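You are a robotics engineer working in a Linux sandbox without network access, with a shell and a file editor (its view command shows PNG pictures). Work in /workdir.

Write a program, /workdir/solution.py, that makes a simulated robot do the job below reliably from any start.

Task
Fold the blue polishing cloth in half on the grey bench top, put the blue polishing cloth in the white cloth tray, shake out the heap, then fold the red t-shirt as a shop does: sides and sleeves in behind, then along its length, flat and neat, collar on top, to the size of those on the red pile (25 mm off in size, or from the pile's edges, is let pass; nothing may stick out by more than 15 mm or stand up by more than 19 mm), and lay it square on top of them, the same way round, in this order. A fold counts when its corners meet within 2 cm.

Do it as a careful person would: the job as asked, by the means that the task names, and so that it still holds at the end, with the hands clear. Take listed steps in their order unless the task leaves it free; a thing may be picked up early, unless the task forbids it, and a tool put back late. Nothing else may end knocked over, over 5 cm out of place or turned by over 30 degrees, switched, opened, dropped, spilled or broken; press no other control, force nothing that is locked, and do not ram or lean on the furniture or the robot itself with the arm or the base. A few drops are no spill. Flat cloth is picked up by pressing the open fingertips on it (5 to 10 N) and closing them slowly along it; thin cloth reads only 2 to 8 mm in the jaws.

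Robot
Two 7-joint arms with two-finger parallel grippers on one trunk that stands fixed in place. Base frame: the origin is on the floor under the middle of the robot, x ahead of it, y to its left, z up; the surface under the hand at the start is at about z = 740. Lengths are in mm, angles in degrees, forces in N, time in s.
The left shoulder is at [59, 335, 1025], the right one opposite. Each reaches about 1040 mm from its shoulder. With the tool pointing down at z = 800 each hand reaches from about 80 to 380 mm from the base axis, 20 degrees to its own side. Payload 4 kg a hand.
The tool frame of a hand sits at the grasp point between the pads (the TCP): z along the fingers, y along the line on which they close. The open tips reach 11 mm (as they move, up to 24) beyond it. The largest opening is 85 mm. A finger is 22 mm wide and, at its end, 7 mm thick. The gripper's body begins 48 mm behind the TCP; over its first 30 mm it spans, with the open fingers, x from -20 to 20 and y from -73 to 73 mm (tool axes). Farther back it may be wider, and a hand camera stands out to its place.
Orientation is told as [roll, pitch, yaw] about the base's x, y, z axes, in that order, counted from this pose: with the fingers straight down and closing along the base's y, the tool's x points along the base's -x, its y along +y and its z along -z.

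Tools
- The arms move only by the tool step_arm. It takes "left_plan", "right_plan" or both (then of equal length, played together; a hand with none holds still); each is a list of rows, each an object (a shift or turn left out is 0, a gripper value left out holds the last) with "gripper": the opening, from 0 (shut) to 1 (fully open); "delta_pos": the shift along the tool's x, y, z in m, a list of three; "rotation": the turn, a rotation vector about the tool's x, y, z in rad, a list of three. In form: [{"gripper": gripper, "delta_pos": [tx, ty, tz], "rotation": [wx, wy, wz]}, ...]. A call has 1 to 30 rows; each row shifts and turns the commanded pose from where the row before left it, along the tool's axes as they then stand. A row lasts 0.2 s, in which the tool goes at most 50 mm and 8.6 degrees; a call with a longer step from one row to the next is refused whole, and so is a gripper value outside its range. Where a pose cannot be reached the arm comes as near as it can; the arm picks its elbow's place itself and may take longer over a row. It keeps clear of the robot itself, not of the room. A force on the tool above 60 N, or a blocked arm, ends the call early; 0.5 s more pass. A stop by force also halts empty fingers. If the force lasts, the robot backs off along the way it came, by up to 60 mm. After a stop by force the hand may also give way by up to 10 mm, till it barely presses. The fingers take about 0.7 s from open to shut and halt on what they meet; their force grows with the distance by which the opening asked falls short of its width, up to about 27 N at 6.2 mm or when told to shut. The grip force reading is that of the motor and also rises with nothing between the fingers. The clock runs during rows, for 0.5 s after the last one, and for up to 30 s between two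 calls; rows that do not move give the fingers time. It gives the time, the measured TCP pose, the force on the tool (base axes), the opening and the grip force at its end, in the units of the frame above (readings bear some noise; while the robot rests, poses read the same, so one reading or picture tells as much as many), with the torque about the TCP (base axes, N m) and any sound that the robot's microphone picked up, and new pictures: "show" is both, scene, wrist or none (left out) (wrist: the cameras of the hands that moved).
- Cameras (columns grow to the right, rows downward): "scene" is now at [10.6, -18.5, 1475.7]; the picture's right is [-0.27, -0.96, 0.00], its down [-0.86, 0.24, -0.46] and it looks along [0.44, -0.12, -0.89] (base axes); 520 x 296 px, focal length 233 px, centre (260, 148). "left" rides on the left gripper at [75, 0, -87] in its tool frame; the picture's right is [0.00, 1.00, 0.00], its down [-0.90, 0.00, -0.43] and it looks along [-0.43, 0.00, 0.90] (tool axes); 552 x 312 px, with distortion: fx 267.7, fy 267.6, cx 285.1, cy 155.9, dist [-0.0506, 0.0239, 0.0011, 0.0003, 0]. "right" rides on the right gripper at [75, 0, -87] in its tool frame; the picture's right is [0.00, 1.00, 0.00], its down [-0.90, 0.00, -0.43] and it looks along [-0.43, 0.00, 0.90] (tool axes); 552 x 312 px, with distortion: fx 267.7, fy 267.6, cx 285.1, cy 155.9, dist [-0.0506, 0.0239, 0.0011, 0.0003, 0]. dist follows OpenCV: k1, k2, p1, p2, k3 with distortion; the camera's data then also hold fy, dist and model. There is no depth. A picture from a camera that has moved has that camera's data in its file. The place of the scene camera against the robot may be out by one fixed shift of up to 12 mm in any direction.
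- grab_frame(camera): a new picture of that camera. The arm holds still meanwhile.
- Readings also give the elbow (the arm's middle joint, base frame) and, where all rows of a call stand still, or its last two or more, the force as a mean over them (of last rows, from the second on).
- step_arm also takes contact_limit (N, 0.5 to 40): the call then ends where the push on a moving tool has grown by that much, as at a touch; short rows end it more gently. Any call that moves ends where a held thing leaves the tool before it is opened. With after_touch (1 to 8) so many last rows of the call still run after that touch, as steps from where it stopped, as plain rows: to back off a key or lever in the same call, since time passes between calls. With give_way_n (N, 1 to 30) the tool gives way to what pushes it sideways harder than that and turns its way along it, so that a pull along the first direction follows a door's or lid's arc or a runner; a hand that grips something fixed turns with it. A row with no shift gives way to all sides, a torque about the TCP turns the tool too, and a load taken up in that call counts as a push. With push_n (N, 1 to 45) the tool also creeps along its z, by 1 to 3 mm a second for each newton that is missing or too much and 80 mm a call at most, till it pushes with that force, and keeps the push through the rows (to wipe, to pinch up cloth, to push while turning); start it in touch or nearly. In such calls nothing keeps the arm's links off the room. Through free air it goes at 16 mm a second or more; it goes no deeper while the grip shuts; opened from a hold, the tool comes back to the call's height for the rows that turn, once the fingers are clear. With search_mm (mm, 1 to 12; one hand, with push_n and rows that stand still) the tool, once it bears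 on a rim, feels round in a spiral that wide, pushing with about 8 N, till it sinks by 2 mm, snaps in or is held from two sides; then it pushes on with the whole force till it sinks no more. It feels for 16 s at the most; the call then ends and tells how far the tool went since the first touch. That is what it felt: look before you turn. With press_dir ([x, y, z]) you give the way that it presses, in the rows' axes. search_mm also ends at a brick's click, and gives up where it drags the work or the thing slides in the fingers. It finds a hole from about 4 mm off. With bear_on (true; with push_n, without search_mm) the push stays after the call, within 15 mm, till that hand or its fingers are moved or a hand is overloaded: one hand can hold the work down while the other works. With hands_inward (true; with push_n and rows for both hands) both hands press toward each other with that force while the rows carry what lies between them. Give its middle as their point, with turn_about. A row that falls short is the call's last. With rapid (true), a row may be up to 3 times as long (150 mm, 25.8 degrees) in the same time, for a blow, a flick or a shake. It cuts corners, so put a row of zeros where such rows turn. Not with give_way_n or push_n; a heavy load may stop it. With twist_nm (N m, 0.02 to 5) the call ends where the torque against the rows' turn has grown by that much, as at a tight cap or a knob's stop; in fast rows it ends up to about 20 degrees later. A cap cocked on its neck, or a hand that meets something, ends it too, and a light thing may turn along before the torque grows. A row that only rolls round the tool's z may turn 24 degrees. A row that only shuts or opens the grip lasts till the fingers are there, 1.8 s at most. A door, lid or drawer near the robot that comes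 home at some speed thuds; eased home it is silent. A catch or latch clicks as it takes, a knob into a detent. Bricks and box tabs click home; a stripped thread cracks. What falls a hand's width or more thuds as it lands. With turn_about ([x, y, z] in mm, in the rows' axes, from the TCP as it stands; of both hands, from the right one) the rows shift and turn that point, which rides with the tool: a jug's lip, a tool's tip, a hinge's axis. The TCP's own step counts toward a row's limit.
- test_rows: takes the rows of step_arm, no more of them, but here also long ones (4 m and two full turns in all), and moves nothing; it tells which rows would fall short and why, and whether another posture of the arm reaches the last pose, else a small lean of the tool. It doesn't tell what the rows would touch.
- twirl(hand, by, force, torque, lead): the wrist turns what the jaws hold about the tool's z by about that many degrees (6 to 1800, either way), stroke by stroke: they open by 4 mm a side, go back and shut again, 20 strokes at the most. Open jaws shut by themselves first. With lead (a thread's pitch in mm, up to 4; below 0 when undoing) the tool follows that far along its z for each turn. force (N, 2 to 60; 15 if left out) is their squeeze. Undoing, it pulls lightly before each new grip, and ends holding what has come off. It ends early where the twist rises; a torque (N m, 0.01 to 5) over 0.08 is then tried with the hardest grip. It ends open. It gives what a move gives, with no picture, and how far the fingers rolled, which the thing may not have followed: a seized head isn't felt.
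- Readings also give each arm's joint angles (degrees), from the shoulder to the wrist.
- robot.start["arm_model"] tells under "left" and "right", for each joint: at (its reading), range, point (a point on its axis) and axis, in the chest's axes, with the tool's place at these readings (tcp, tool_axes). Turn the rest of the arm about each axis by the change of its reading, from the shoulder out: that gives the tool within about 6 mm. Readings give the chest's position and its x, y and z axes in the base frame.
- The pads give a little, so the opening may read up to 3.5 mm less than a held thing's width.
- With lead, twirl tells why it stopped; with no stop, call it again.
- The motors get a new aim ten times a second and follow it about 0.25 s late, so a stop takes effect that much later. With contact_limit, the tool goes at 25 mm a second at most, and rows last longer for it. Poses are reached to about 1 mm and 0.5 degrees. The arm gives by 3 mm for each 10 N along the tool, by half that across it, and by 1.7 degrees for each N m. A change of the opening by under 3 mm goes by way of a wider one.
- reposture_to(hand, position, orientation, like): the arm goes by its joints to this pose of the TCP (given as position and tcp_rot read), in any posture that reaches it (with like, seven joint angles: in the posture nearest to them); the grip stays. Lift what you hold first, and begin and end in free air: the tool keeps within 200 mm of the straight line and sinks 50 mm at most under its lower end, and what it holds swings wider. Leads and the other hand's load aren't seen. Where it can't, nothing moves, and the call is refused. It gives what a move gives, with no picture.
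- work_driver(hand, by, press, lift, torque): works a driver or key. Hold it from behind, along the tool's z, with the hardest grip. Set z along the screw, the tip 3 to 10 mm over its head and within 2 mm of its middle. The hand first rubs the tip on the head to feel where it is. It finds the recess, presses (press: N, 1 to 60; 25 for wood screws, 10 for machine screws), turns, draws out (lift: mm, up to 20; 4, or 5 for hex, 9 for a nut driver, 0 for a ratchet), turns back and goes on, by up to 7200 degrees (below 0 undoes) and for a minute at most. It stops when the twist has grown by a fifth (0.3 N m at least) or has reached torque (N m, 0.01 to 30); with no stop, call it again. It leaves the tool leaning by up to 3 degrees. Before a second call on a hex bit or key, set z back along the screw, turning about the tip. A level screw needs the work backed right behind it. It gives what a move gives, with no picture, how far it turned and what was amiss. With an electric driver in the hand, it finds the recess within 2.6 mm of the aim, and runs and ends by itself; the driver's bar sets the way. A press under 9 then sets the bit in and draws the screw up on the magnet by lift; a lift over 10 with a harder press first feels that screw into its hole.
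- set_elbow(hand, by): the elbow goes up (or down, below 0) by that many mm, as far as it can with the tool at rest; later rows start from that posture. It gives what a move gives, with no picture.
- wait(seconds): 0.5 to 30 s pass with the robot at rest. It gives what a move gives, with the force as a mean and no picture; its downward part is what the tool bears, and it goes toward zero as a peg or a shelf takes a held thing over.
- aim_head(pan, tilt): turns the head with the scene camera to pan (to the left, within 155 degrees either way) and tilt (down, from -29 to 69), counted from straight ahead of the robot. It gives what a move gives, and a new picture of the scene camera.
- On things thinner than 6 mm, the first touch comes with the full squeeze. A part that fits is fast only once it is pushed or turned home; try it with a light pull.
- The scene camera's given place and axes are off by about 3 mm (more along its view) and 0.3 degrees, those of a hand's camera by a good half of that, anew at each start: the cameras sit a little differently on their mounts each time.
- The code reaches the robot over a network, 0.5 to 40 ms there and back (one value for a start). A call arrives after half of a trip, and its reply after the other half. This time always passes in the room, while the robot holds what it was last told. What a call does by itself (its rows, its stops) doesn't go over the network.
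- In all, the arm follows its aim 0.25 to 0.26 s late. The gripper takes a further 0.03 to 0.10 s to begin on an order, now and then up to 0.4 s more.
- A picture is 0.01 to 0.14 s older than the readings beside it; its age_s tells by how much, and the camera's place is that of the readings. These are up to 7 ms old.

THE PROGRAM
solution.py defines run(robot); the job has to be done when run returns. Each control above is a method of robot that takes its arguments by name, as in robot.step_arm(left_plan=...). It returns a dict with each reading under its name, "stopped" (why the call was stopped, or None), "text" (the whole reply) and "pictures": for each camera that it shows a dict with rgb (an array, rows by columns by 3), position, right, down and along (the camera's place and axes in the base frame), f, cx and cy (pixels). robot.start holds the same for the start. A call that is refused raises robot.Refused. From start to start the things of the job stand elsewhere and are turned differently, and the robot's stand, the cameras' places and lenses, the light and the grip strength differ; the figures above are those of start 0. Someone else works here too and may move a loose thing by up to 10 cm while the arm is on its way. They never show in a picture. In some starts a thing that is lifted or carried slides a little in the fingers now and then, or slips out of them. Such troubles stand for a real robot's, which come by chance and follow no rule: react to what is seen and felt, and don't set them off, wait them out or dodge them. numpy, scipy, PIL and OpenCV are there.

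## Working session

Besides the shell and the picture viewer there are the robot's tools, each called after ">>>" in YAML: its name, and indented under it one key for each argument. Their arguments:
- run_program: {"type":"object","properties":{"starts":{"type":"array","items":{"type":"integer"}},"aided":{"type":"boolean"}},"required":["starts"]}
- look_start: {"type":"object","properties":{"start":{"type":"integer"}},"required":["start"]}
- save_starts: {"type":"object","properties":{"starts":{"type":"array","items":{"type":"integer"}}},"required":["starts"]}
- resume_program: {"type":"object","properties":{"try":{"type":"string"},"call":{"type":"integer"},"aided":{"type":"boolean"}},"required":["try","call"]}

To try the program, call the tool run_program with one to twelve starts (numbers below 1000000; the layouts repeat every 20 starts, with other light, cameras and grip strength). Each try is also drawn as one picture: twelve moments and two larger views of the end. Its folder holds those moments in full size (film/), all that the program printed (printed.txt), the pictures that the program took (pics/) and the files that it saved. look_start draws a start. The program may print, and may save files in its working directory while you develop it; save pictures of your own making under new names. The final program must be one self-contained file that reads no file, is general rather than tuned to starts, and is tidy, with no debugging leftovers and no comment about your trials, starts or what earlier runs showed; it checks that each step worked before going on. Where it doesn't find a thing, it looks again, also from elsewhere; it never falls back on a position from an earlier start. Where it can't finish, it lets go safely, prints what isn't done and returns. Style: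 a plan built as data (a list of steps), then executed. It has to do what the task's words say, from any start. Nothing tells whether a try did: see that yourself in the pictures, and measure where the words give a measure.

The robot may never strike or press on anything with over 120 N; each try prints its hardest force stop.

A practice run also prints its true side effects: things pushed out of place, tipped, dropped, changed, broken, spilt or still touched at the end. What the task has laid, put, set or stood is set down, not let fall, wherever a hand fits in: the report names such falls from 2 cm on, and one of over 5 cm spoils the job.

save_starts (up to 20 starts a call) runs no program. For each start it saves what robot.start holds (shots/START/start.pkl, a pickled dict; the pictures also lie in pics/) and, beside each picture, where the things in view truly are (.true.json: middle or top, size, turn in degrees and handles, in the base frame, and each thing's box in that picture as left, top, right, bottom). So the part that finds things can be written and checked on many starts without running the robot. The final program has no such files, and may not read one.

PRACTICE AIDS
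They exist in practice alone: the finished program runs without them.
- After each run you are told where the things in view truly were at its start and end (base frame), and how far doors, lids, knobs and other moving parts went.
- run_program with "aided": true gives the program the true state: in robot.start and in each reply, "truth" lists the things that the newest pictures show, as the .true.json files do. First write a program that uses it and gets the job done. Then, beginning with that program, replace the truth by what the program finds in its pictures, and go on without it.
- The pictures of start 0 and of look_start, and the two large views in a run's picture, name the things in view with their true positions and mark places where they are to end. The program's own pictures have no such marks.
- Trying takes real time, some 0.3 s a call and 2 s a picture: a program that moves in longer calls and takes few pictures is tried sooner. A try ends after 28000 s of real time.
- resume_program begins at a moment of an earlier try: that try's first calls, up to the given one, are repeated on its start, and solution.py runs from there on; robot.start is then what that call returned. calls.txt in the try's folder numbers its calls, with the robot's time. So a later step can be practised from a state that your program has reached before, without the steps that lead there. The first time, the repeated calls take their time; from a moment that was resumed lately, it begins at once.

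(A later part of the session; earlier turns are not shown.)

```bash
cd /workdir; cat src/c_vision.py src/d_skills.py
```

```text
# ---------------------------------------------------------------- seeing

CELL = 2.0
GRID = np.stack(np.meshgrid(np.arange(BENCH_NEAR - 60, BENCH_FAR + 40, CELL),
                            np.arange(BENCH_RIGHT, BENCH_LEFT + 40, CELL), [0.0], indexing="ij"), -1)[:, :, 0]
ON_BENCH = (GRID[..., 0] > BENCH_NEAR) & (GRID[..., 0] < BENCH_FAR) & (GRID[..., 1] < BENCH_LEFT)


def disc(radius):
    size = 2 * int(radius / CELL) + 1
    return cv2.getStructuringElement(cv2.MORPH_ELLIPSE, (size, size))


def opened(mask, radius):
    return cv2.morphologyEx(mask.astype(np.uint8), cv2.MORPH_OPEN, disc(radius)) > 0


def closed(mask, radius):
    return cv2.morphologyEx(mask.astype(np.uint8), cv2.MORPH_CLOSE, disc(radius)) > 0


def sample(field, points):
    """The values of a map of the bench at these points."""
    index = (np.asarray(points)[..., :2] - GRID[0, 0, :2]) / CELL
    return ndimage.map_coordinates(field, np.moveaxis(index, -1, 0), output=float, order=1, mode="nearest")


class Picture:
    """A camera picture with its colours told against the bench's grey and the robot masked out."""

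    def __init__(self, data, arms, camera):
        self.position = vec(*data["position"])
        self.axes = np.array([data["right"], data["down"], data["along"]], float)
        self.focal = vec(data["f"], data.get("fy") or data["f"])
        self.centre = vec(data["cx"], data["cy"])
        self.dist = np.zeros(5) if data.get("dist") is None else vec(*data["dist"])
        self.trust = 1.0 if camera in HANDS else 0.1
        rgb = np.asarray(data["rgb"], np.float32)
        self.clear = self.unhidden(rgb.shape[:2], arms, camera)
        pixels = self.project(GRID[::5, ::5] + BENCH_Z * UP)
        colours = self.warp(rgb, pixels)[(self.warp(self.clear, pixels) > 0) & ON_BENCH[::5, ::5]]
        greys = colours[colours.min(1) > np.maximum(50, 0.68 * colours.max(1))]
        self.colour = rgb / (np.median(greys, 0) if len(greys) > 10 else np.float32([128, 128, 118]))

    def project(self, points):
        local = (points - self.position) @ self.axes.T
        x, y = np.moveaxis(local[..., :2] / np.maximum(local[..., 2:], 1.0), -1, 0)
        k1, k2, p1, p2, k3 = self.dist
        r2 = np.minimum(x * x + y * y, 3.0)
        k = 1 + r2 * (k1 + r2 * (k2 + r2 * k3)) + 2 * p1 * np.clip(y, -2, 2) + 2 * p2 * np.clip(x, -2, 2)
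        pixels = np.stack([x * k + p2 * r2, y * k + p1 * r2], -1) * self.focal + self.centre
        return np.clip(pixels, -9999, 9999).astype(np.float32)

    @staticmethod
    def warp(image, pixels):
        return cv2.remap(image, pixels, None, cv2.INTER_LINEAR)

    def unhidden(self, size, arms, camera):
        """Per pixel 0 where the robot may be in the way, rising to 1 away from it and from the border."""
        free = np.pad(np.ones((size[0] - 2, size[1] - 2), np.uint8), 1)
        for h in HANDS:
            half = min(WIDE, arms.opening(h)) / 2
            for side in (1, -1):
                finger = [(x * across_x, side * y, z) for across_x in (1, -1) for x, y, z in (
                    (13, half - 3, tip_reach(2 * half) + 2), (13, half + 10, tip_reach(2 * half) + 2),
                    (15, half - 3, -30), (20, half + 34, -32), (24, 76, -75), (24, half - 3, -75))]
                points = arms.position(h) + np.array(finger) @ arms.axes(h).T
                if ((points - self.position) @ self.axes[2]).min() > 5:
                    hull = cv2.convexHull(self.project(points).astype(np.int32))
                    cv2.fillConvexPoly(free, hull, 0)
                    cv2.polylines(free, [hull], True, 0, 2 if h == camera else 8)
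            for p, radius in zip(arms.chain[h].spheres(arms.joints(h)), Chain.RADII[:10 if h == camera else None]):
                depth = (p - self.position) @ self.axes[2]
                if depth > max(radius, 0.4 * norm(p - self.position)):
                    reach = self.focal[0] * (radius + 22) * norm(p - self.position) / depth ** 2
                    cv2.circle(free, self.project(p).astype(int).tolist(), int(reach), 0, -1)
        return np.minimum(cv2.distanceTransform(free, cv2.DIST_L2, 3) / 8, 1) ** 2


class TopView:
    """Pictures joined into one map of the level at height z; the sharpest view of a place counts most."""

    def __init__(self, pictures, z):
        self.z = z
        points = GRID + z * UP
        total, weight = np.full(GRID.shape, 1e-14), np.full(GRID.shape[:2], 1e-14)
        for picture in pictures:
            pixels = picture.project(points)
            sharpness = picture.focal[0] * (picture.position[2] - z) / ((points - picture.position) ** 2).sum(-1)
            w = picture.trust * picture.warp(picture.clear, pixels) * sharpness ** 6
            total += w[..., None] * picture.warp(picture.colour, pixels)
            weight += w
        self.seen = weight > 1e-12
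        self.colour = total / weight[..., None]
        r, g, b = np.moveaxis(self.colour, -1, 0)
        self.red = (r - g - np.maximum(0, g - b)) / (r + g + 0.1) > 0.15
        self.blue = (b - r) / (b + r + 0.1) > 0.17
        self.light = self.colour.min(-1)

    def patches(self, mask, least_area):
        """The connected parts of a mask, largest first."""
        labels, _ = ndimage.label(opened(mask, 2))
        sizes = np.bincount(labels.ravel())[1:] * CELL ** 2
        return [Patch(labels == i + 1, self.z) for i in np.argsort(-sizes) if sizes[i] >= least_area]


class Patch:
    """A connected region of a top view, with its holes filled."""

    def __init__(self, mask, z):
        self.solid = mask
        self.mask = ndimage.binary_fill_holes(mask)
        self.cells = GRID[self.mask] + z * UP
        self.centre = self.cells.mean(0)
        self.area = len(self.cells) * CELL ** 2
        contour = max(cv2.findContours(self.mask.astype(np.uint8), cv2.RETR_EXTERNAL, cv2.CHAIN_APPROX_NONE)[0], key=len)
        self.edge = GRID[contour[:, 0, 1], contour[:, 0, 0]] + z * UP

    def farthest_from(self, p):
        return self.edge[np.argmax(np.linalg.norm((self.edge - p)[:, :2], axis=1))]

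    def farthest_along(self, way):
        return self.edge[np.argmax(self.edge @ way)]

    def inside(self, tip, depth):
        """The point that far in from a tip of the outline."""
        near = self.cells[np.linalg.norm(self.cells - tip, axis=1) < 50]
        return tip + depth * flat(near.mean(0) - tip)

    def crossing(self, p, way):
        """Where a line from the inner point p along way leaves the patch."""
        points = at(p) + np.arange(900)[:, None] * way
        steps = np.argmax(sample(self.mask, points) < 0.5)
        if steps == 0:
            raise Failed("the cloth does not lie as it should")
        return points[steps]

    def box(self, way=AHEAD):
        """The rectangle along which most of the outline runs, its length taken on the axis nearest to way."""
        centre, _, angle = cv2.minAreaRect(self.edge[:, :2].astype(np.float32))
        way = toward(heading(way) + wrap(angle - heading(way), 90))
        first = Box(at(centre, self.centre[2]), way, np.ptp(self.edge @ way), np.ptp(self.edge @ across(way)))
        fit = optimize.least_squares(lambda v: first.changed(*v).outside(self.edge), np.zeros(5),
                                     loss="soft_l1", f_scale=2.0)
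        return first.changed(*fit.x).changed(0, 0, 0, CELL, CELL)


class Box:
    """A level rectangle: its length runs along way, its width across it."""

    def __init__(self, centre, way, length, width):
        self.centre, self.way, self.length, self.width = centre, way, length, width

    def changed(self, x, y, angle, longer, wider):
        return Box(self.centre + vec(x, y, 0), toward(heading(self.way) + angle), self.length + longer, self.width + wider)

    def point(self, along, left):
        return self.centre + along * self.way + left * across(self.way)

    def local(self, points):
        return (points - self.centre) @ np.c_[self.way, across(self.way)]

    def outside(self, points):
        """How far points lie beyond the rectangle; below 0 inside it."""
        return (np.abs(self.local(points)) - vec(self.length, self.width) / 2).max(-1)


# The upper outline of the t-shirt: mm from its middle line, and mm below the collar's corners.
YOKE = np.array([[0, 23], [25, 21], [48, 13], [68, 0], [86, 12], [140, 31], [210, 58], [360, 150]], float)


def yoke_drop(side):
    return np.interp(np.abs(side), *YOKE.T)


def find_neck(patch, reach=150.0):
    """Where the outline is most like a neck between two shoulders: its mean error in mm, and a frame
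    with its centre between the collar's corners and its way pointing out of the neck."""
    depth = CELL * (ndimage.distance_transform_edt(patch.mask) - ndimage.distance_transform_edt(~patch.mask))
    side = np.r_[np.arange(-reach, reach + 1, 10), np.arange(-75, 76, 10)]
    drop = yoke_drop(side)

    def errors(x, y, angle):
        c, s = np.cos(np.radians(angle)), np.sin(np.radians(angle))
        return sample(depth, np.stack([x - drop * c - side * s, y - drop * s + side * c], -1))

    fits = []
    for angle in range(0, 360, 6):
        centres = patch.edge[::2] + YOKE[0, 1] * toward(angle)
        error = np.abs(errors(centres[:, :1], centres[:, 1:2], angle)).mean(1)
        error[sample(depth, centres - 90 * toward(angle)) < 30] = np.inf
        fits.append((error.min(), *centres[error.argmin(), :2], angle))
    fits = [optimize.least_squares(lambda v: errors(*v), fit[1:], loss="soft_l1", f_scale=2.0) for fit in sorted(fits)[:4]]
    best = min(fits, key=lambda fit: fit.cost)
    return np.abs(best.fun).mean(), Box(at(best.x), toward(best.x[2]), 0.0, 0.0)


# ---------------------------------------------------------------- handling

CAMERA_PLACE = vec(75, 0, -87)
CAMERA_AIM = 15.0
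Grip = namedtuple("Grip", "p R opening slide", defaults=(0.0,))


class Hands(Arms):
    """Looking, and taking up, laying and letting go of cloth."""

    def snap(self, *cameras):
        return [Picture(self.call("grab_frame", camera=c)["pictures"][c], self, c) for c in cameras]

    def view_pose(self, h, p, distance, azimuth=None, slant=0.0):
        """The pose that has p in the middle of what the hand's camera sees past the fingers."""
        point = CAMERA_PLACE + distance * (turn(LEFT, -CAMERA_AIM) @ UP)
        R = self.reaching(h, p, azimuth, CAMERA_AIM + slant, point)
        return p - R @ point, R, WIDE

    def look(self, **poses):
        self.begin([leg(**poses)], self.HALVES[:1])
        return self.snap(*poses)

    def gripping(self, h, p, closing, tilt=0.0):
        """Tool axes at p whose fingers close along a given level line."""
        out = heading(p - self.chain[h].shoulder)
        return self.reaching(h, p, out + wrap(heading(closing) + 90 - out, 180), tilt)

    def edge_grip(self, h, edge, inward, depth, opening, roll=0.0, tilt=0.0):
        """One finger stays depth inside an edge of the cloth while the other sweeps the edge up to it."""
        R = turn(across(inward), -roll) @ self.gripping(h, at(edge), inward, tilt)
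        sweep = opening / 2 * np.cos(np.radians(roll)) * inward
        return Grip(at(edge) + depth * inward - sweep, R, opening, sweep)

    def leaning(self, h, points):
        """The tilt that keeps a hand's wrist from under the other arm when they work at these points."""
        line = np.linspace(self.chain[OTHER[h]].shoulder, points[OTHER[h]], 20)
        return float(np.interp(np.linalg.norm((line - points[h])[:, :2], axis=1).min(), (80, 300), (48, 0)))

    def holding(self, h, p, tilt, azimuth=None, yaw=None):
        """The pose with shut fingertips at p, leaning along azimuth and turned as if it had leant along yaw."""
        azimuth = heading(p - self.chain[h].shoulder) if azimuth is None else azimuth
        return tips_at(p, self.reaching(h, p, azimuth, tilt) @ turn(UP, 0 if yaw is None else azimuth - yaw))

    def rolled(self, h, p, R, way, lean):
        """The axes R rolled till the fingers point toward way by lean, or as far as the arm can."""
        def cost(axes):
            return abs(np.degrees(np.arctan2(axes[:, 2] @ way, -axes[2, 2])) - lean) + self.awkwardness(h, p, axes)

        return min((turn(across(way), -angle) @ R for angle in range(-30, 100, 3)), key=cost)

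    def giving(self, h, p, R, way, lean):
        """The axes R rolled toward way by lean. Where that does not reach p, the roll gives before the tilt."""
        def axes(v):
            return turn(across(way), -v[0]) @ R @ turn(LEFT, v[1])

        def cost(v):
            return np.hypot(0.3 * (v[0] - lean), v[1]) + self.awkwardness(h, p, axes(v))

        first = vec(lean, 0)
        return axes(first if cost(first) == 0 else optimize.minimize(
            cost, first, method="Nelder-Mead", tol=0.3, options={"initial_simplex": first + 20 * np.eye(3, 2)}).x)

    def laying(self, grips, places, way, length, drag, spare=25.0):
        """Legs that lift cloth till it hangs and lay it, moving along way, with the grips ending at places."""
        held = {h: g.p + g.slide for h, g in grips.items()}
        yaw = turn(UP, heading(places["left"] - places["right"]) - heading(held["left"] - held["right"]))
        top = places["left"][2] + length + spare
        start = {h: p - (length + drag) * way + (length + 4) * UP for h, p in places.items()}

        def poses(points, lean, height=None):
            return {h: tips_at(at(p, height or p[2]), self.rolled(h, p, yaw @ grips[h].R, -way, lean))
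                    for h, p in points.items()}

        return [leg(30, **{h: tips_at(at(p, top), grips[h].R) for h, p in held.items()}),
                leg(30, **poses(start, 20, top)), leg(10, 3, **poses(start, 20)),
                leg(20, **poses(places, 45, places["left"][2] + 4))]

    def approach(self, grips):
        above = {h: g.p + 80 * UP - 60 * g.R[:, 2] for h, g in grips.items()}
        return [leg(**{h: tips_at(p, self.nearest(h, p, grips[h].R), WIDE) for h, p in above.items()}),
                leg(35, **{h: tips_at(g.p + 14 * UP, g.R, g.opening) for h, g in grips.items()}),
                leg(7, **{h: tips_at(g.p, g.R, g.opening) for h, g in grips.items()})]

    def pinch(self, grips, then, unmoved=None, force=7.0):
        """Presses the open fingertips on cloth and shuts them along it. The legs in then are to follow."""
        legs = self.approach(grips)
        self.begin(legs + then)
        if unmoved and not unmoved(self.snap(*grips), [g.p for g in grips.values()]):
            raise Failed("the cloth is no longer where it was seen")
        self.move(*legs[1:])
        for _ in range(6):
            lack = {h: force - self.force(h)[2] for h in grips}
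            if max(map(abs, lack.values())) < 2:
                break
            self.move(leg(**{h: self.shifted(h, -np.clip(0.6 * lack[h], -6, 4) * UP) for h in grips}))

        def closing(h, s, rub):
            g = grips[h]
            p = tips_at(g.p + (1 - s) * g.slide + rub * flat(g.R[:, 0]), g.R, g.opening * s)[0]
            return self.shifted(h, p - legs[-1]["poses"][h][0], g.opening * s)

        steps = np.linspace(1, 0, int(max(g.opening for g in grips.values()) / 5) + 1)[1:]
        rows = [leg(**{h: closing(h, s, 0.55 * (-1) ** i) for h in grips}) for i, s in enumerate(steps)]
        self.move(*rows, rows[-1])
        self.expect_held(grips)

    def expect_held(self, hands):
        for h in hands:
            if not self.holds(h):
                raise Failed(f"the {h} hand holds nothing")

    def carry(self, *legs, **options):
        self.move(*legs, **options)
        self.expect_held(legs[0]["poses"])

    def release(self, ways, opening=30.0):
        """Opens the hands and draws each off the cloth along its way."""
        poses = {h: (self.tips(h), self.pose[h][1]) for h in ways}

        def away(distance, height):
            return {h: tips_at(p + distance * ways[h] + height * UP, R, opening) for h, (p, R) in poses.items()}

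        clear = {h: (p + 25 * ways[h] + 160 * UP, R) for h, (p, R) in poses.items()}
        self.go(leg(rows=2, **away(0, 0.5)), leg(10, **away(22, 8)), leg(25, **away(30, 55)),
                leg(**{h: tips_at(p, self.nearest(h, p, R), opening) for h, (p, R) in clear.items()}))

    def let_go(self):
        """Sets down whatever is held and takes the hands clear."""
        for _ in range(3):
            full = [h for h in HANDS if self.holds(h) and self.tips(h)[2] > BENCH_Z + 70]
            places = {h: np.clip(self.tips(h), (380, -250, 0), (720, 400, BENCH_Z + 60)) for h in full}
            if not full or not self.go(leg(**{h: self.holding(h, p, 10) for h, p in places.items()})):
                break
        self.go(leg(rows=3, **{h: self.shifted(h, UP, 50.0) for h in HANDS}))
        self.go(leg(**{h: self.shifted(h, max(1, BENCH_Z + 200 - self.pose[h][0][2]) * UP) for h in HANDS}))
```

```bash
cd /workdir; cat src/e_job.py src/f_cloth.py
```

```text
# ---------------------------------------------------------------- the job

TRAY_LENGTH, TRAY_WIDTH, TRAY_FLOOR_Z = 320.0, 200.0, 744.0
PILE_Z = 784.0
WORK_Y = 75.0


def still_there(patch, colour, tolerance=9.0):
    """A check on fresh pictures that the outline of a patch has not moved."""
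    def check(pictures, points):
        view = TopView(pictures, patch.centre[2])
        near = view.seen & np.any([np.linalg.norm((GRID - p)[..., :2], axis=-1) < 110 for p in points], 0)
        return not opened(near & (getattr(view, colour) ^ patch.solid), tolerance).any()
    return check


class Bench(Hands):
    """Finds the things on the bench."""

    def __init__(self, robot):
        super().__init__(robot)
        self.pile = None
        self.tray = None
        self.tray_home = None

    def watching(self, h):
        return self.view_pose(h, vec(540, WORK_Y + 175 * SIDE[h], BENCH_Z), 590, -80 * SIDE[h], 22)

    def overview(self):
        return self.look(**{h: self.watching(h) for h in HANDS}) + self.snap("scene")

    def close_up(self, h, p, distance, azimuth=None):
        other = OTHER[h]
        self.begin([leg(**{h: self.view_pose(h, p, distance, azimuth), other: self.watching(other)})], self.HALVES[:1])
        return self.snap(h)

    def search(self, what, finder, pictures=None):
        """What finder makes of the pictures; if nothing, it looks again from other places."""
        looks = [self.overview,
                 lambda: self.close_up("right", vec(600, -520, BENCH_Z), 620, 0) + self.snap("left", "scene"),
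                 lambda: self.close_up("left", vec(620, 200, BENCH_Z), 620, 0) + self.snap("right", "scene")]
        for look in ([lambda: pictures] if pictures else []) + looks:
            found = finder(look())
            if found is not None:
                return found
        raise Failed(f"the {what} is not to be seen")

    def find_pile(self):
        def finder(pictures):
            view = TopView(pictures, PILE_Z)
            patches = [p for p in view.patches(closed(view.red, 8), 45000) if p.area < 130000]
            if self.pile:
                patches = [p for p in patches if norm(p.centre - self.pile.centre) < 160]
            return (max(patches, key=lambda p: (view.light[p.mask] > 1.1).sum()), view) if patches else None

        centre = self.pile.centre if self.pile else self.search("pile", finder)[0].centre
        patch, view = self.search("pile", finder, self.close_up("right", centre + 15 * AHEAD, 540, 0))
        printed = GRID[patch.mask & (view.light > 1.1)]
        self.pile = patch.box(flat(patch.centre - printed.mean(0)) if len(printed) else AHEAD)

    def find_tray(self, pictures=None):
        def finder(pictures):
            view = TopView(pictures, TRAY_FLOOR_Z)
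            found = []
            for level, load in itertools.product(np.arange(1.1, 1.6, 0.07), (False, view.blue)):
                for patch in view.patches(closed((view.light > level) | load, 6) & ON_BENCH, 9000)[:3]:
                    hull = np.zeros(patch.mask.shape, np.uint8)
                    cv2.fillConvexPoly(hull, cv2.convexHull(cv2.findNonZero(patch.mask.astype(np.uint8))), 1)
                    whole = Patch(hull > 0, TRAY_FLOOR_Z)
                    box = whole.box(LEFT)
                    if box.length < box.width:
                        box = Box(box.centre, across(box.way), box.width, box.length)
                    found.append((abs(box.length - TRAY_LENGTH + 16) + abs(box.width - TRAY_WIDTH + 16)
                                  + 4 * np.abs(box.outside(whole.edge)).mean(), box))
            error, box = min(found, key=lambda f: f[0], default=(np.inf, None))
            return box if error < 55 else None

        self.tray = self.search("tray", finder, pictures)
        return self.tray

    def find_cloth(self, pictures=None, z=BENCH_Z + 2):
        def finder(pictures):
            view = TopView(pictures, z)
            return next(iter(view.patches(view.blue & ON_BENCH, 6000)), None)

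        return self.search("blue cloth", finder, pictures)

    def find_shirt(self, pictures=None, z=BENCH_Z + 4):
        def finder(pictures):
            self.view = TopView(pictures, z)
            shadow = self.pile.changed(20, -40, 0, 90, 130)
            return next(iter(self.view.patches(self.view.red & (shadow.outside(GRID) > 0), 12000)), None)

        return self.search("red t-shirt", finder, pictures)


FOLD_PLACE = vec(740, WORK_Y, BENCH_Z)
TRAY_ROUTE = [Box(vec(x, y, TRAY_FLOOR_Z), LEFT, TRAY_LENGTH, TRAY_WIDTH)
              for x, y in ((575, 215), (760, 200), (820, 100), (875, -100), (875, -570))]


class ClothJob(Bench):
    """The polishing cloth and its tray."""

    def fold_cloth(self):
        """Lifts the cloth by its middle line, so that the halves hang together, and lays it down like that."""
        cloth = self.find_cloth()
        cloth = self.find_cloth(self.close_up("left", cloth.centre, 420, 0))
        box = cloth.box()
        corners = [cloth.farthest_along(a * box.way + b * across(box.way)) for b in (1, -1) for a in (1, -1)]
        middles = {"left": (corners[0] + corners[1]) / 2, "right": (corners[2] + corners[3]) / 2}
        line = flat(middles["left"] - middles["right"])
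        points = {h: at(p) - 20 * SIDE[h] * line for h, p in middles.items()}
        grips = {h: Grip(p, self.reaching(h, p, heading(line)), 36) for h, p in points.items()}
        half = norm(points["left"] - points["right"]) / 2
        places = {h: FOLD_PLACE + 12 * AHEAD + SIDE[h] * half * LEFT for h in HANDS}
        legs = self.laying(grips, places, -AHEAD, box.length / 2 - 18, 25)
        self.pinch(grips, legs, still_there(cloth, "blue"), 8)
        self.carry(*legs)
        self.release({h: -0.5 * AHEAD for h in HANDS}, 24)
        self.cloth = self.find_cloth(self.close_up("left", FOLD_PLACE + 60 * AHEAD, 300, 0))

    def stow_cloth(self):
        """Takes the folded cloth by its fold and lays it in the tray."""
        pictures = self.close_up("left", (self.tray.centre + self.cloth.centre) / 2, 480, 0)
        cloth, tray = self.find_cloth(pictures), self.find_tray(pictures)
        box = cloth.box()
        half = box.width / 2 - 28
        grips = {h: self.edge_grip(h, cloth.crossing(box.point(0, SIDE[h] * half), -box.way), box.way, 23, 42, V["broll"])
                 for h in HANDS}
        places = {h: tray.point(SIDE[h] * half, box.length / 2 - 22) for h in HANDS}
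        legs = self.laying(grips, places, across(tray.way), box.length - 15, 10, 45)
        self.pinch(grips, legs, still_there(cloth, "blue"), 5)
        self.carry(*legs)
        self.release({h: 0.4 * across(tray.way) for h in HANDS}, 20)
        self.cloth = self.find_cloth(self.close_up("left", tray.centre, 360, 0), TRAY_FLOOR_Z + 3)

    def slide_tray(self, places, tilt):
        """Takes the tray by the rim at its right end and slides it through these places."""
        def holding(box, opening=0.0, height=0.0):
            rim = at(box.point(3 - TRAY_LENGTH / 2, 0), TRAY_FLOOR_Z + 5 + height)
            R = aim(heading(box.way) - 90, tilt)
            return tips_at(rim, self.nearest("right", rim, R) if height > 50 else R, opening)

        tray = self.find_tray(self.close_up("right", self.tray.centre, 400))
        self.tray_home = self.tray_home or tray
        legs = [leg(right=holding(tray, 30, 130), left=self.watching("left")), leg(30, right=holding(tray, 30, 25)),
                leg(12, right=holding(tray, 30))]
        slide = [leg(35, right=holding(box)) for box in places]
        self.begin(legs + slide)
        self.move(*legs[1:], leg(rows=3, right=holding(tray)))
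        self.expect_held(["right"])
        self.carry(*slide)
        self.release({"right": 0 * UP}, 26)
        self.tray = places[-1]

    def fetch_tray(self):
        self.slide_tray(TRAY_ROUTE[:1], 14)

    def park_tray(self):
        self.slide_tray(TRAY_ROUTE[1:], 40)

    def return_tray(self):
        self.slide_tray(TRAY_ROUTE[-2::-1], 40)
        self.slide_tray([self.tray_home], 14)
        self.find_tray(self.close_up("right", self.tray.centre, 400))
```

```bash
cd /workdir; cat src/g_shirt.py; cat dev/e8.py dev/dbg.py dev/dry.sh
```

```text
SHIRT_LENGTH, SHIRT_WIDTH = 645.0, 450.0
HANG, LAID = vec(520, 500, BENCH_Z + 650), vec(450, -150, BENCH_Z + 6)


class ShirtJob(ClothJob):
    """The t-shirt."""

    def shake(self, times):
        """Flicks the hands up and down from the wrist."""
        down, up = dict(self.pose), {}
        for h, (p, R, opening) in down.items():
            raised = turn(across(R[:, 2]), -21) @ R
            up[h] = (p + Chain.TOOL * (raised - R)[:, 2], raised, opening)
        self.carry(*[leg(60, **up), leg(60, **down), leg(**down)] * times, rapid=True)

    def draw_out(self, shirt, tip):
        """Hangs the shirt from a tip and lays it out lengthwise. Returns where that tip ends."""
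        p = at(shirt.inside(tip, 18))
        R = self.reaching("left", p)
        top, end = vec(*V["top"], BENCH_Z + 830), vec(350, -270, BENCH_Z + 10)
        legs = [leg(left=tips_at(p + 200 * UP, R)),
                leg(left=self.holding("left", vec(600, (p[1] + 450) / 2, BENCH_Z + 620), 60)),
                leg(left=self.holding("left", vec(720, 420, top[2]), 80, 0)),
                leg(left=self.holding("left", top, 80)),
                leg(V["sink"], left=self.holding("left", at(top + (end - top) * V["lead"], BENCH_Z + 700), 70)),
                leg(left=self.holding("left", at(top + (end - top) * 0.6, BENCH_Z + 330), 45)),
                leg(left=self.holding("left", end, 25))]
        self.pinch({"left": Grip(p, R, 50)}, legs)
        self.carry(*legs[:4])
        self.carry(*legs[4:])
        self.release({"left": flat(end - top)}, 50)
        return [end]

    def throw(self, shirt, tips):
        """Hangs the shirt from two opposite tips, draws them apart, shakes it and lays it toward the robot.
        Returns where the tips end."""
        points = {h: at(shirt.inside(p, 16)) for h, p in zip(HANDS, sorted(tips, key=lambda p: -p[1]))}
        grips = {h: Grip(p, self.reaching(h, p, None, self.leaning(h, points)), 44) for h, p in points.items()}
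        middle, half = (points["left"] + points["right"]) / 2, (points["left"] - points["right"]) / 2
        angle, slack = wrap(heading(half) - 90), min(norm(half), 320)
        top = vec(520, WORK_Y, BENCH_Z + 505)

        def both(centre, offset, tilt, speed=48.0):
            return leg(speed, **{h: self.holding(h, centre + SIDE[h] * offset, tilt) for h in HANDS})

        def laying(width):
            swing = [(590, 505), (660, 505), (715, 490), (745, 440), (745, 370)]
            return ([both(vec(x, WORK_Y, BENCH_Z + z), width * LEFT, 62, 150) for x, z in swing],
                    [both(vec(545, WORK_Y, BENCH_Z + 180), width * LEFT, 45),
                     both(vec(345, WORK_Y, BENCH_Z + 8), width * LEFT, 30)])

        lift = [both(middle + (top - middle) * s, toward(90 + angle * (1 - s)) * (norm(half) + (slack - norm(half)) * s), 25 + 37 * s)
                for s in (0.25, 0.5, 0.75, 1.0)]
        apart = both(top, 400 * LEFT, 62, 5)
        self.pinch(grips, lift + [apart] + sum(laying(370), []))
        self.carry(*lift)
        self.go(apart, contact_limit=2.0)
        self.expect_held(HANDS)
        width = norm(self.tips("left") - self.tips("right")) / 2 - 3
        log("RESULT width", 2 * width)
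        self.shake(2)
        self.carry({**both(top, width * LEFT, 62), "rows": 4})
        swing, lay = laying(width)
        self.carry(*swing, rapid=True)
        self.carry(*lay)
        ends = [self.tips(h) for h in HANDS]
        self.release({h: 0.5 * SIDE[h] * LEFT - 0.5 * AHEAD for h in HANDS}, 44)
        return ends

    def shake_out(self):
        """Hangs and shakes the heap by its farthest tips until the neck and both shoulders lie open."""
        shirt = self.find_shirt()
        ends, drawn, thrown = [shirt.centre], 0, 0
        for _ in range(10):
            check_time()
            hull = shirt.edge[cv2.convexHull(shirt.edge[:, :2].astype(np.float32), returnPoints=False)[:, 0]]
            fresh = [p for p in hull if min(norm(p - end) for end in ends) > 120] or hull
            tips = max(itertools.product(fresh, hull), key=lambda pair: norm(pair[0] - pair[1]))
            span = norm(tips[0] - tips[1])
            log("RESULT span", drawn, thrown, span)
            if span > (620 if 0 < thrown < 3 else 780 - 35 * drawn):
                ends, drawn, thrown = self.throw(shirt, tips), 0, thrown + 1
            else:
                tip = shirt.farthest_along(AHEAD) if thrown else shirt.farthest_from(ends[0])
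                ends, drawn, thrown = self.draw_out(shirt, tip), drawn + 1, 0
            self.shirt = shirt = self.find_shirt()
            if thrown:
                error, neck = find_neck(shirt)
                log("RESULT neck", error, heading(neck.way), "area", shirt.area / 1000)
                if shirt.area > 160000 and error < (5.6 if 33 < abs(heading(neck.way)) < 50 else 4.7):
                    return
        raise Failed("the t-shirt does not fall open")

    def shoulder_grip(self, h, points, closing):
        """A pinch that closes as nearly along that line as the arm allows and does not stretch the yoke."""
        p = points[h]

        def cost(angle):
            R = self.gripping(h, p, turn(UP, angle) @ closing)
            return abs(angle) / 2 + np.degrees(np.arccos(-0.9999 * R[2, 2])) + self.awkwardness(h, p, R)

        R = self.gripping(h, p, turn(UP, min(range(-80, 91, 10), key=cost)) @ closing)
        return Grip(p, R, 44, 22 * (R[:, 1] @ flat(points[OTHER[h]] - p)) * R[:, 1])

    def spread(self, neck, side, apart, end):
        """Hangs the shirt by its shoulders, the left hand on that side of the neck, and lays it across the bench
        with its collar to the right."""
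        points = {}
        for h in HANDS:
            seam = neck.point(-yoke_drop(apart), side * SIDE[h] * apart)
            seen = self.shirt.edge[np.argmin(np.linalg.norm(self.shirt.edge - seam, axis=1))]
            points[h] = at(self.shirt.inside(seen, 14))
        grips = {h: self.shoulder_grip(h, points, turn(UP, (20 - 5 * side) * SIDE[h]) @ neck.way) for h in HANDS}
        held = {h: g.p + g.slide for h, g in grips.items()}
        middle, half = (held["left"] + held["right"]) / 2, (held["left"] - held["right"]) / 2
        line = heading(end - HANG) + 90
        angle = wrap(heading(half) - 90) + 90 - line

        def both(centre, turned, tilt, speed=48.0, wider=V["wider"]):
            poses = {}
            tips = {h: centre + SIDE[h] * (norm(half) + wider) * toward(line + angle * (1 - turned)) for h in HANDS}
            for h, p in tips.items():
                azimuth = -SIDE[h] * max(np.interp(p[0], (330, 650), (75, 30)), -SIDE[h] * heading(p - self.chain[h].shoulder))
                yaw = heading(grips[h].R[:, 1]) + 90 - angle * turned
                poses[h] = self.holding(h, p, max(tilt, self.leaning(h, tips)), azimuth, yaw)
            return leg(speed, **poses)

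        over, touch = vec(490, 130, HANG[2]), HANG + 120 * flat(end - HANG) - 90 * UP
        lift = [leg(30, **{h: tips_at(p + 60 * UP, grips[h].R) for h, p in held.items()})]
        lift += [both(middle + (over - middle) * s, 0.7 * s * s, 70 * s) for s in (0.35, 0.6, 0.8, 1.0)]
        lift += [both((over + HANG) / 2, 0.9, 70), both(HANG, 1, 70, 30)]
        lay = [both(touch, 1, 62, 20), both((touch + end) / 2, 1, 25, 40), both(end, 1, 0, 35, 0)]
        self.pinch(grips, lift + lay)
        self.carry(*lift, {**lift[-1], "rows": 6})
        self.carry(*lay)
        self.release({h: -0.7 * LEFT + 0.3 * SIDE[h] * AHEAD for h in HANDS}, 40)

    def face_up(self, neck):
        chest = Box(neck.point(-230, 0), neck.way, 260, 300)
        return ((self.view.light > 1.05) & self.shirt.mask & (chest.outside(GRID) < 0)).sum() * CELL ** 2 > 600

    def hem_corners(self, neck):
        return {side: at(self.shirt.farthest_along(side * across(neck.way) - neck.way)) for side in (1, -1)}

    def survey_shirt(self):
        """Looks steeply down on the shirt where it has been spread."""
        self.shirt = self.find_shirt(self.look(left=self.view_pose("left", vec(510, 325, BENCH_Z), 580, -90, 10),
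                                               right=self.view_pose("right", vec(480, -20, BENCH_Z), 580, 90, 14)))

    def lay_flat(self):
        for turns in range(5):
            error, neck = find_neck(self.shirt)
            hem = neck.local(np.array(list(self.hem_corners(neck).values())))
            (length, skew), width, up = hem.mean(0), norm(hem[0] - hem[1]), self.face_up(neck)
            log("RESULT flat", error, heading(neck.way), "up" if up else "down", "hem", length, skew, width, "area", self.shirt.area / 1000)
            if error > 5.6:
                raise Failed("the t-shirt's neck does not lie open")
            if turns and up and error < 4.3 and width > 405 and abs(length + SHIRT_LENGTH) < 40 and abs(skew) < 70:
                return
            check_time()
            side = 1 if up else -1
            if side * neck.way[0] > -0.3:
                self.spread(neck, side, V["shoulder"], LAID)
            else:
                self.spread(neck, -side, V["shoulder"], LAID + vec(70, 30, 0))
            self.survey_shirt()
        raise Failed("the t-shirt does not come to lie flat")

    def fold_side(self, side, shoulder, hem):
        """Lifts the fold line of one side, so that the side and its sleeve hang, and lays the body back over them."""
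        line = flat(hem - shoulder)
        ends = {h: self.shirt.crossing((shoulder + hem) / 2, SIDE[h] * line) for h in HANDS}
        out = -side * across(line)
        w, inset = V["hem"][side > 0]
        points = {"left": ends["left"] - inset * line, "right": ends["right"] + 18 * line}
        grips = {h: Grip(p, self.gripping(h, p, out), {"left": w, "right": 44}[h]) for h, p in points.items()}
        drag, pull = V["drag"], V["pull"]

        def both(height, lean, speed, rows=1, pull=0.0, drag=0.0):
            places = {h: p + height * (UP - out) + 5 * UP + drag * out + SIDE[h] * pull * line for h, p in points.items()}
            return leg(speed, rows, **{h: tips_at(p, self.rolled(h, p, grips[h].R, -out, lean)) for h, p in places.items()})

        hang = 200
        legs = [both(30, 0, 15, 1, pull / 2), both(hang + 35, 0, 30, 1, pull), both(hang + 30, 0, 5, 3, pull), both(hang - 40, 5, 18, 1, pull),
                both(12, 25, 24, 1, pull, drag), both(0, 30, 6, 1, 2, drag)]
        self.pinch(grips, legs)
        log("RESULT fold", side, w, inset, "held", self.opening("left"), self.opening("right"))
        self.carry(*legs[:3])
        log("RESULT pull", pull, (self.force("right") - self.force("left")) @ line / 2)
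        self.snap("scene")
        self.carry(*legs[3:])
        self.release({h: V["wipe"] * out + 0.2 * SIDE[h] * line for h in HANDS}, 24)
        self.survey_shirt()

    def fold_far_side(self):
        neck = find_neck(self.shirt)[1]
        hem, half = self.hem_corners(neck), self.pile.width / 2 + 4
        self.fold_side(1, neck.point(-yoke_drop(half), half), (hem[1] + hem[-1]) / 2 + (hem[1] - hem[-1]) * half / SHIRT_WIDTH)

    def fold_near_side(self):
        neck = find_neck(self.shirt, 120)[1]
        way = flat(neck.centre - self.shirt.centre)
        way = self.shirt.box(way).way
        points = [self.shirt.crossing(neck.centre - d * way, across(way)) - (self.pile.width + 6) * across(way) for d in (90, 590)]
        self.fold_side(-1, *points)
        neck = find_neck(self.shirt, 120)[1]
        way = self.shirt.box(way).way
        log("RESULT strip", *[[round((self.shirt.crossing(neck.centre - d * way, s * across(way)) - neck.centre) @ across(way))
                               for d in (70, 200, 360, 500, 610)] for s in (1, -1)], "top", TRUTH.get("red t-shirt", {}).get("top_z"))

    def stack(self):
        """Lifts the strip at its cross fold, so that the hem's half hangs behind, and lays it on the pile."""
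        self.find_pile()
        pile, strip = self.pile, self.shirt.box(-LEFT)
        neck = find_neck(self.shirt, 120)[1]
        hem = self.hem_corners(neck)
        line = flat(across(neck.way) + flat(hem[1] - hem[-1]))
        w, inset = V["mid"]
        ridge = w / 2 - 6
        length = pile.length + 28
        points = {h: self.shirt.crossing(neck.centre - length * strip.way, SIDE[h] * line) - inset * SIDE[h] * line for h in HANDS}
        middle, half = (points["left"] + points["right"]) / 2, norm(points["left"] - points["right"]) / 2
        end = pile.point(ridge - 3 - pile.length / 2, 0) + V["height"] * UP
        needed = self.reaching("left", end + half * across(pile.way), heading(pile.way) - 90)
        tilts = {"left": np.degrees(np.arccos(-0.9999 * needed[2, 2])), "right": 25}
        grips = {h: Grip(p, self.reaching(h, p, heading(-SIDE[h] * line), tilts[h]), w) for h, p in points.items()}
        angle = wrap(heading(across(pile.way)) - heading(line))
        hang = length - ridge

        def both(centre, half, turned, lean, speed=35.0, rows=1):
            yaw, poses = turn(UP, angle * turned), {}
            for h in HANDS:
                p, R = centre + SIDE[h] * half * (yaw @ line), yaw @ grips[h].R
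                axes = self.giving(h, p, R, -across(yaw @ line), lean)
                poses[h] = tips_at(p + 12 * ((axes - R)[:, 2] @ yaw @ line) * (yaw @ line), axes)
            return leg(speed, rows, **poses)

        top = middle + vec(0, -120, hang + 25)
        start = end + (hang - V["short"]) * pile.way + hang * UP
        over = start + 25 * UP

        def laying(half):
            return ([both(top + (over - top) * s + 25 * (1 - s) * UP, half, t, 50 * s) for s, t in ((0.25, 0.6), (0.5, 0.9), (0.75, 1), (1, 1))],
                    [both(over, half, 1, 50, 5, 4)] +
                    [both(start + (end - start) * s, half, 1, 50 + (V["lean"] - 50) * s, 20) for s in (0.05, 0.25, 0.5, 0.75, 1)])

        lift = [both(middle + 60 * UP, half + 2, 0, 0, 15), both(top, half + 2, 0.15, 0, 30)]
        log("RESULT tilts", tilts["left"], np.degrees(np.arccos(-0.9999 * grips["left"].R[2, 2])))
        self.pinch(grips, lift + sum(laying(half), []), None, 7)
        log("RESULT mid", w, inset, "held", self.opening("left"), self.opening("right"))
        self.carry(*lift)
        self.go(both(top, half + 25, 0.15, 0, 2), contact_limit=V["taut"])
        self.expect_held(HANDS)
        taut = norm(self.tips("left") - self.tips("right")) / 2 - 3
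        log("RESULT taut", 2 * half, 2 * taut, self.opening("left"), self.opening("right"))
        self.snap("scene", "right")
        carry, lay = laying(taut)
        self.carry(*carry)
        self.snap("scene")
        self.carry(*lay)
        self.snap("scene", "left", "right")
        self.release({h: 0.3 * SIDE[h] * across(pile.way) - V["off"] * pile.way for h in HANDS}, 28)
        self.find_pile()
        seen, self.pile = self.pile, pile
        log("RESULT packet", seen.length, seen.width, pile.local(seen.centre), wrap(heading(seen.way) - heading(pile.way)), "top", TRUTH.get("red t-shirt", {}).get("top_z"))
        picture = self.look(right=self.view_pose("right", pile.centre, 400, 60, 55))[0]
        cv2.imwrite("side.jpg", np.clip(picture.colour * 140, 0, 255).astype(np.uint8)[..., ::-1])

_v = start_no() % 12
HEM = [(64, 18), (52, 18), (76, 18), (64, 13), (64, 25), (56, 14)]
V = dict(broll=[10, 16][_v % 2], shoulder=[175, 190][_v % 2], wider=[5, 12][_v // 6 % 2],
         top=[(880, 460), (800, 560)][_v // 2 % 2], sink=[20, 30][_v // 2 % 2], lead=[0.18, 0.03][_v // 2 % 2],
         hem=(HEM[_v % 6], HEM[(_v + 1 + _v // 6) % 6]), pull=[10, 18, 26][_v % 3], drag=[4, 14][_v // 3 % 2], wipe=[0.7, 1.5][_v // 2 % 2],
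         mid=[(64, 20), (80, 20), (64, 34), (80, 34)][_v % 4], lean=[20, 45, 35][_v // 4 % 3], height=[10, 18][_v // 3 % 2],
         short=[0, 50][_v // 6 % 2], taut=[2.0, 3.5][_v // 2 % 2], off=[0.8, 1.6][_v % 3 % 2])

class Late(Exception): pass
def check_time():
    if time.time() - _T0 > 2700: raise Late()

def run(robot):
    j = ShirtJob(robot)
    log(V)
    j.call("aim_head", pan=-5, tilt=50)
    plan = [j.find_pile, j.find_tray, j.fold_cloth, j.fetch_tray, j.stow_cloth, j.park_tray, j.shake_out, j.lay_flat, j.fold_far_side, j.fold_near_side, j.stack, j.return_tray]
    i = fails = 0
    while i < len(plan) and fails < 4:
        log("STEP", plan[i].__name__, _N[0])
        try:
            plan[i]()
            i += 1
        except Late:
            return
        except Failed as e:
            log("RESULT FAILED", plan[i].__name__, e)
            j.let_go()
            fails += 1
            if 6 < i < 11: i = 6


# ================================================================ development aids
import os, re, time, pickle, traceback
np.set_printoptions(precision=0, suppress=True, linewidth=200)
_T0 = time.time()
TRUTH = {}
_N = [0]
def log(*a):
    with open("log.txt", "a") as f: print(*[round(x, 1) if isinstance(x, float) else x for x in a], file=f)
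def start_no():
    m = re.search(r"start(\d+)", os.getcwd())
    return int(m.group(1)) if m else 0
def _s(x): return str(np.round(np.array(x)).astype(int).tolist()).replace(" ", "")
def _note(r):
    for t in r.get("truth") or []:
        key = t["name"]
        if "top" in t or key == "folded red t-shirt" and t["centre"][2] < 768: continue
        old, TRUTH[key] = TRUTH.get(key), t
        k = "own_corners" if "own_corners" in t else "centre"
        if old is None or np.abs(np.array(old[k]) - t[k]).max() > 2.5:
            C = np.array(t[k])
            if "blue" in key: log("   T blue gap", _s(C[0] - C[3]), _s(C[1] - C[2]), "c", _s(t["centre"]), "top", t["top_z"])
            elif key == "red t-shirt": log("   T shirt", _s(C), "neck", _s(t["neck"]), "top", t["top_z"], "open", t["lies_open"])
            elif any(w in key for w in ("tray", "shirt")): log("   T", key, _s(C), t.get("yaw"), t.get("size"))
_call = Arms.call
def _logged(self, name, **kw):
    who = [f.name for f in traceback.extract_stack()[:-1] if f.name not in ("go", "move", "run", "<module>", "<lambda>", "look") and f.name[0] != "_"][-2:]
    try:
        r = _call(self, name, **kw)
    except Exception as e:
        log("REFUSED", name, who, e)
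        raise
    _N[0] += 1
    if name != "grab_frame":
        hands = [h for h in HANDS if h + "_plan" in kw or kw.get("hand") == h]
        n = max([len(kw.get(h + "_plan", [])) for h in HANDS])
        extra = [l for l in r["text"].split("\n") if not l.startswith(("left_", "right_", "t:", "chest", "head", "pictures", "stops so far")) and "allow a turn" not in l]
        log(f"[{_N[0]} {time.time()-_T0:.0f}s t={r.get('t')}] {'/'.join(who)} {name if name != 'step_arm' else n}",
            *[f"| {h[0]} {_s(r[h+'_position'])} F{[round(v,1) for v in self.force(h).tolist()]} o{r[h+'_opening']} j{_s(r[h+'_joint angles'])}".replace(", ", ",") for h in hands],
            *["\n    ! " + l.replace("hand out of reach, approached as far as the arm can", "short").replace("(1 is at the shoulder)", "") for l in extra])
    _note(r)
    return r
Arms.call = _logged
_init = Arms.__init__
def _init2(self, robot):
    if "arm_model" not in robot.start:
        robot.start["arm_model"] = pickle.load(open("/workdir/shots/0/start.pkl", "rb"))["arm_model"]
    _note(robot.start)
    _init(self, robot)
Arms.__init__ = _init2
_begin0 = Arms.begin
def _begin(self, *a, **k):
    c = _begin0(self, *a, **k)
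    if c > 45: log("   plan cost", round(c, 1))
    return c
Arms.begin = _begin
_search0 = Bench.search
def _search(self, what, finder, pictures=None):
    def _finder(pictures):
        z = {"pile": PILE_Z}.get(what, 744)
        name = f"v{_N[0]:03d}_{what.split()[-1].split('-')[-1]}"
        cv2.imwrite(name + ".jpg", np.clip(TopView(pictures, z).colour * 140, 0, 255).astype(np.uint8)[::-1, ::-1, ::-1], [cv2.IMWRITE_JPEG_QUALITY, 97])
        found = finder(pictures)
        b = found if isinstance(found, Box) else None if found is None else (found[0] if isinstance(found, tuple) else found).box()
        log("   see", name, *([_s(b.centre), round(heading(b.way), 1), round(b.length), round(b.width)] if b else ["NOTHING"]))
        return found
    return _search0(self, what, _finder, pictures)
Bench.search = _search

_choose0 = Arms.choose
def _choose(self, legs, halves=Arms.HALVES):
    cost, ways = _choose0(self, legs, halves)
    if cost > 45:
        a, b = ways["left"][3], ways["right"][3]
        g = (np.linalg.norm(a[:, :, None] - b[:, None], axis=-1) - Chain.RADII[:, None] - Chain.RADII).min((1, 2))
        sh = [((x - vec(SHELF_X, SHELF_LEFT, SHELF_Z)) * vec(1, -1, 1)).min(-1) + Chain.RADII for x in (a, b)]
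        log("   plan cost parts", ways["left"][0], ways["right"][0], "gap", g.min(), g.argmin(), len(g), "shelf", *[(round(s.max()), s.max(1).argmax().item()) for s in sh])
    return cost, ways
Arms.choose = _choose
#!/bin/bash
# usage: dry.sh exp starts...
cd /workdir; e=$1; shift
cat src/*.py dev/dbg.py dev/$e.py > solution.py
printf '%s\n' "$@" | OMP_NUM_THREADS=1 xargs -P2 -I{} sh -c 'python dev/fake.py {} 2>&1 | tail -8'
for n in "$@"; do echo "== $n: $(grep '^\[' /tmp/fake_start$n/log.txt | tail -1 | cut -c1-22) repost $(grep -c reposture /tmp/fake_start$n/log.txt)"; grep -v '! FAST 1[3-6]' /tmp/fake_start$n/log.txt | grep -B1 -E '! |FAILED|plan cost|NOTHING' | grep -v '^--' | sed 's/ F\[[^]]*\]//g; s/ o[0-9.]* / /g; s/ [0-9]*s t=[0-9.]*//' | cut -c1-170 | head -${LINES_MAX:-14}; done
```

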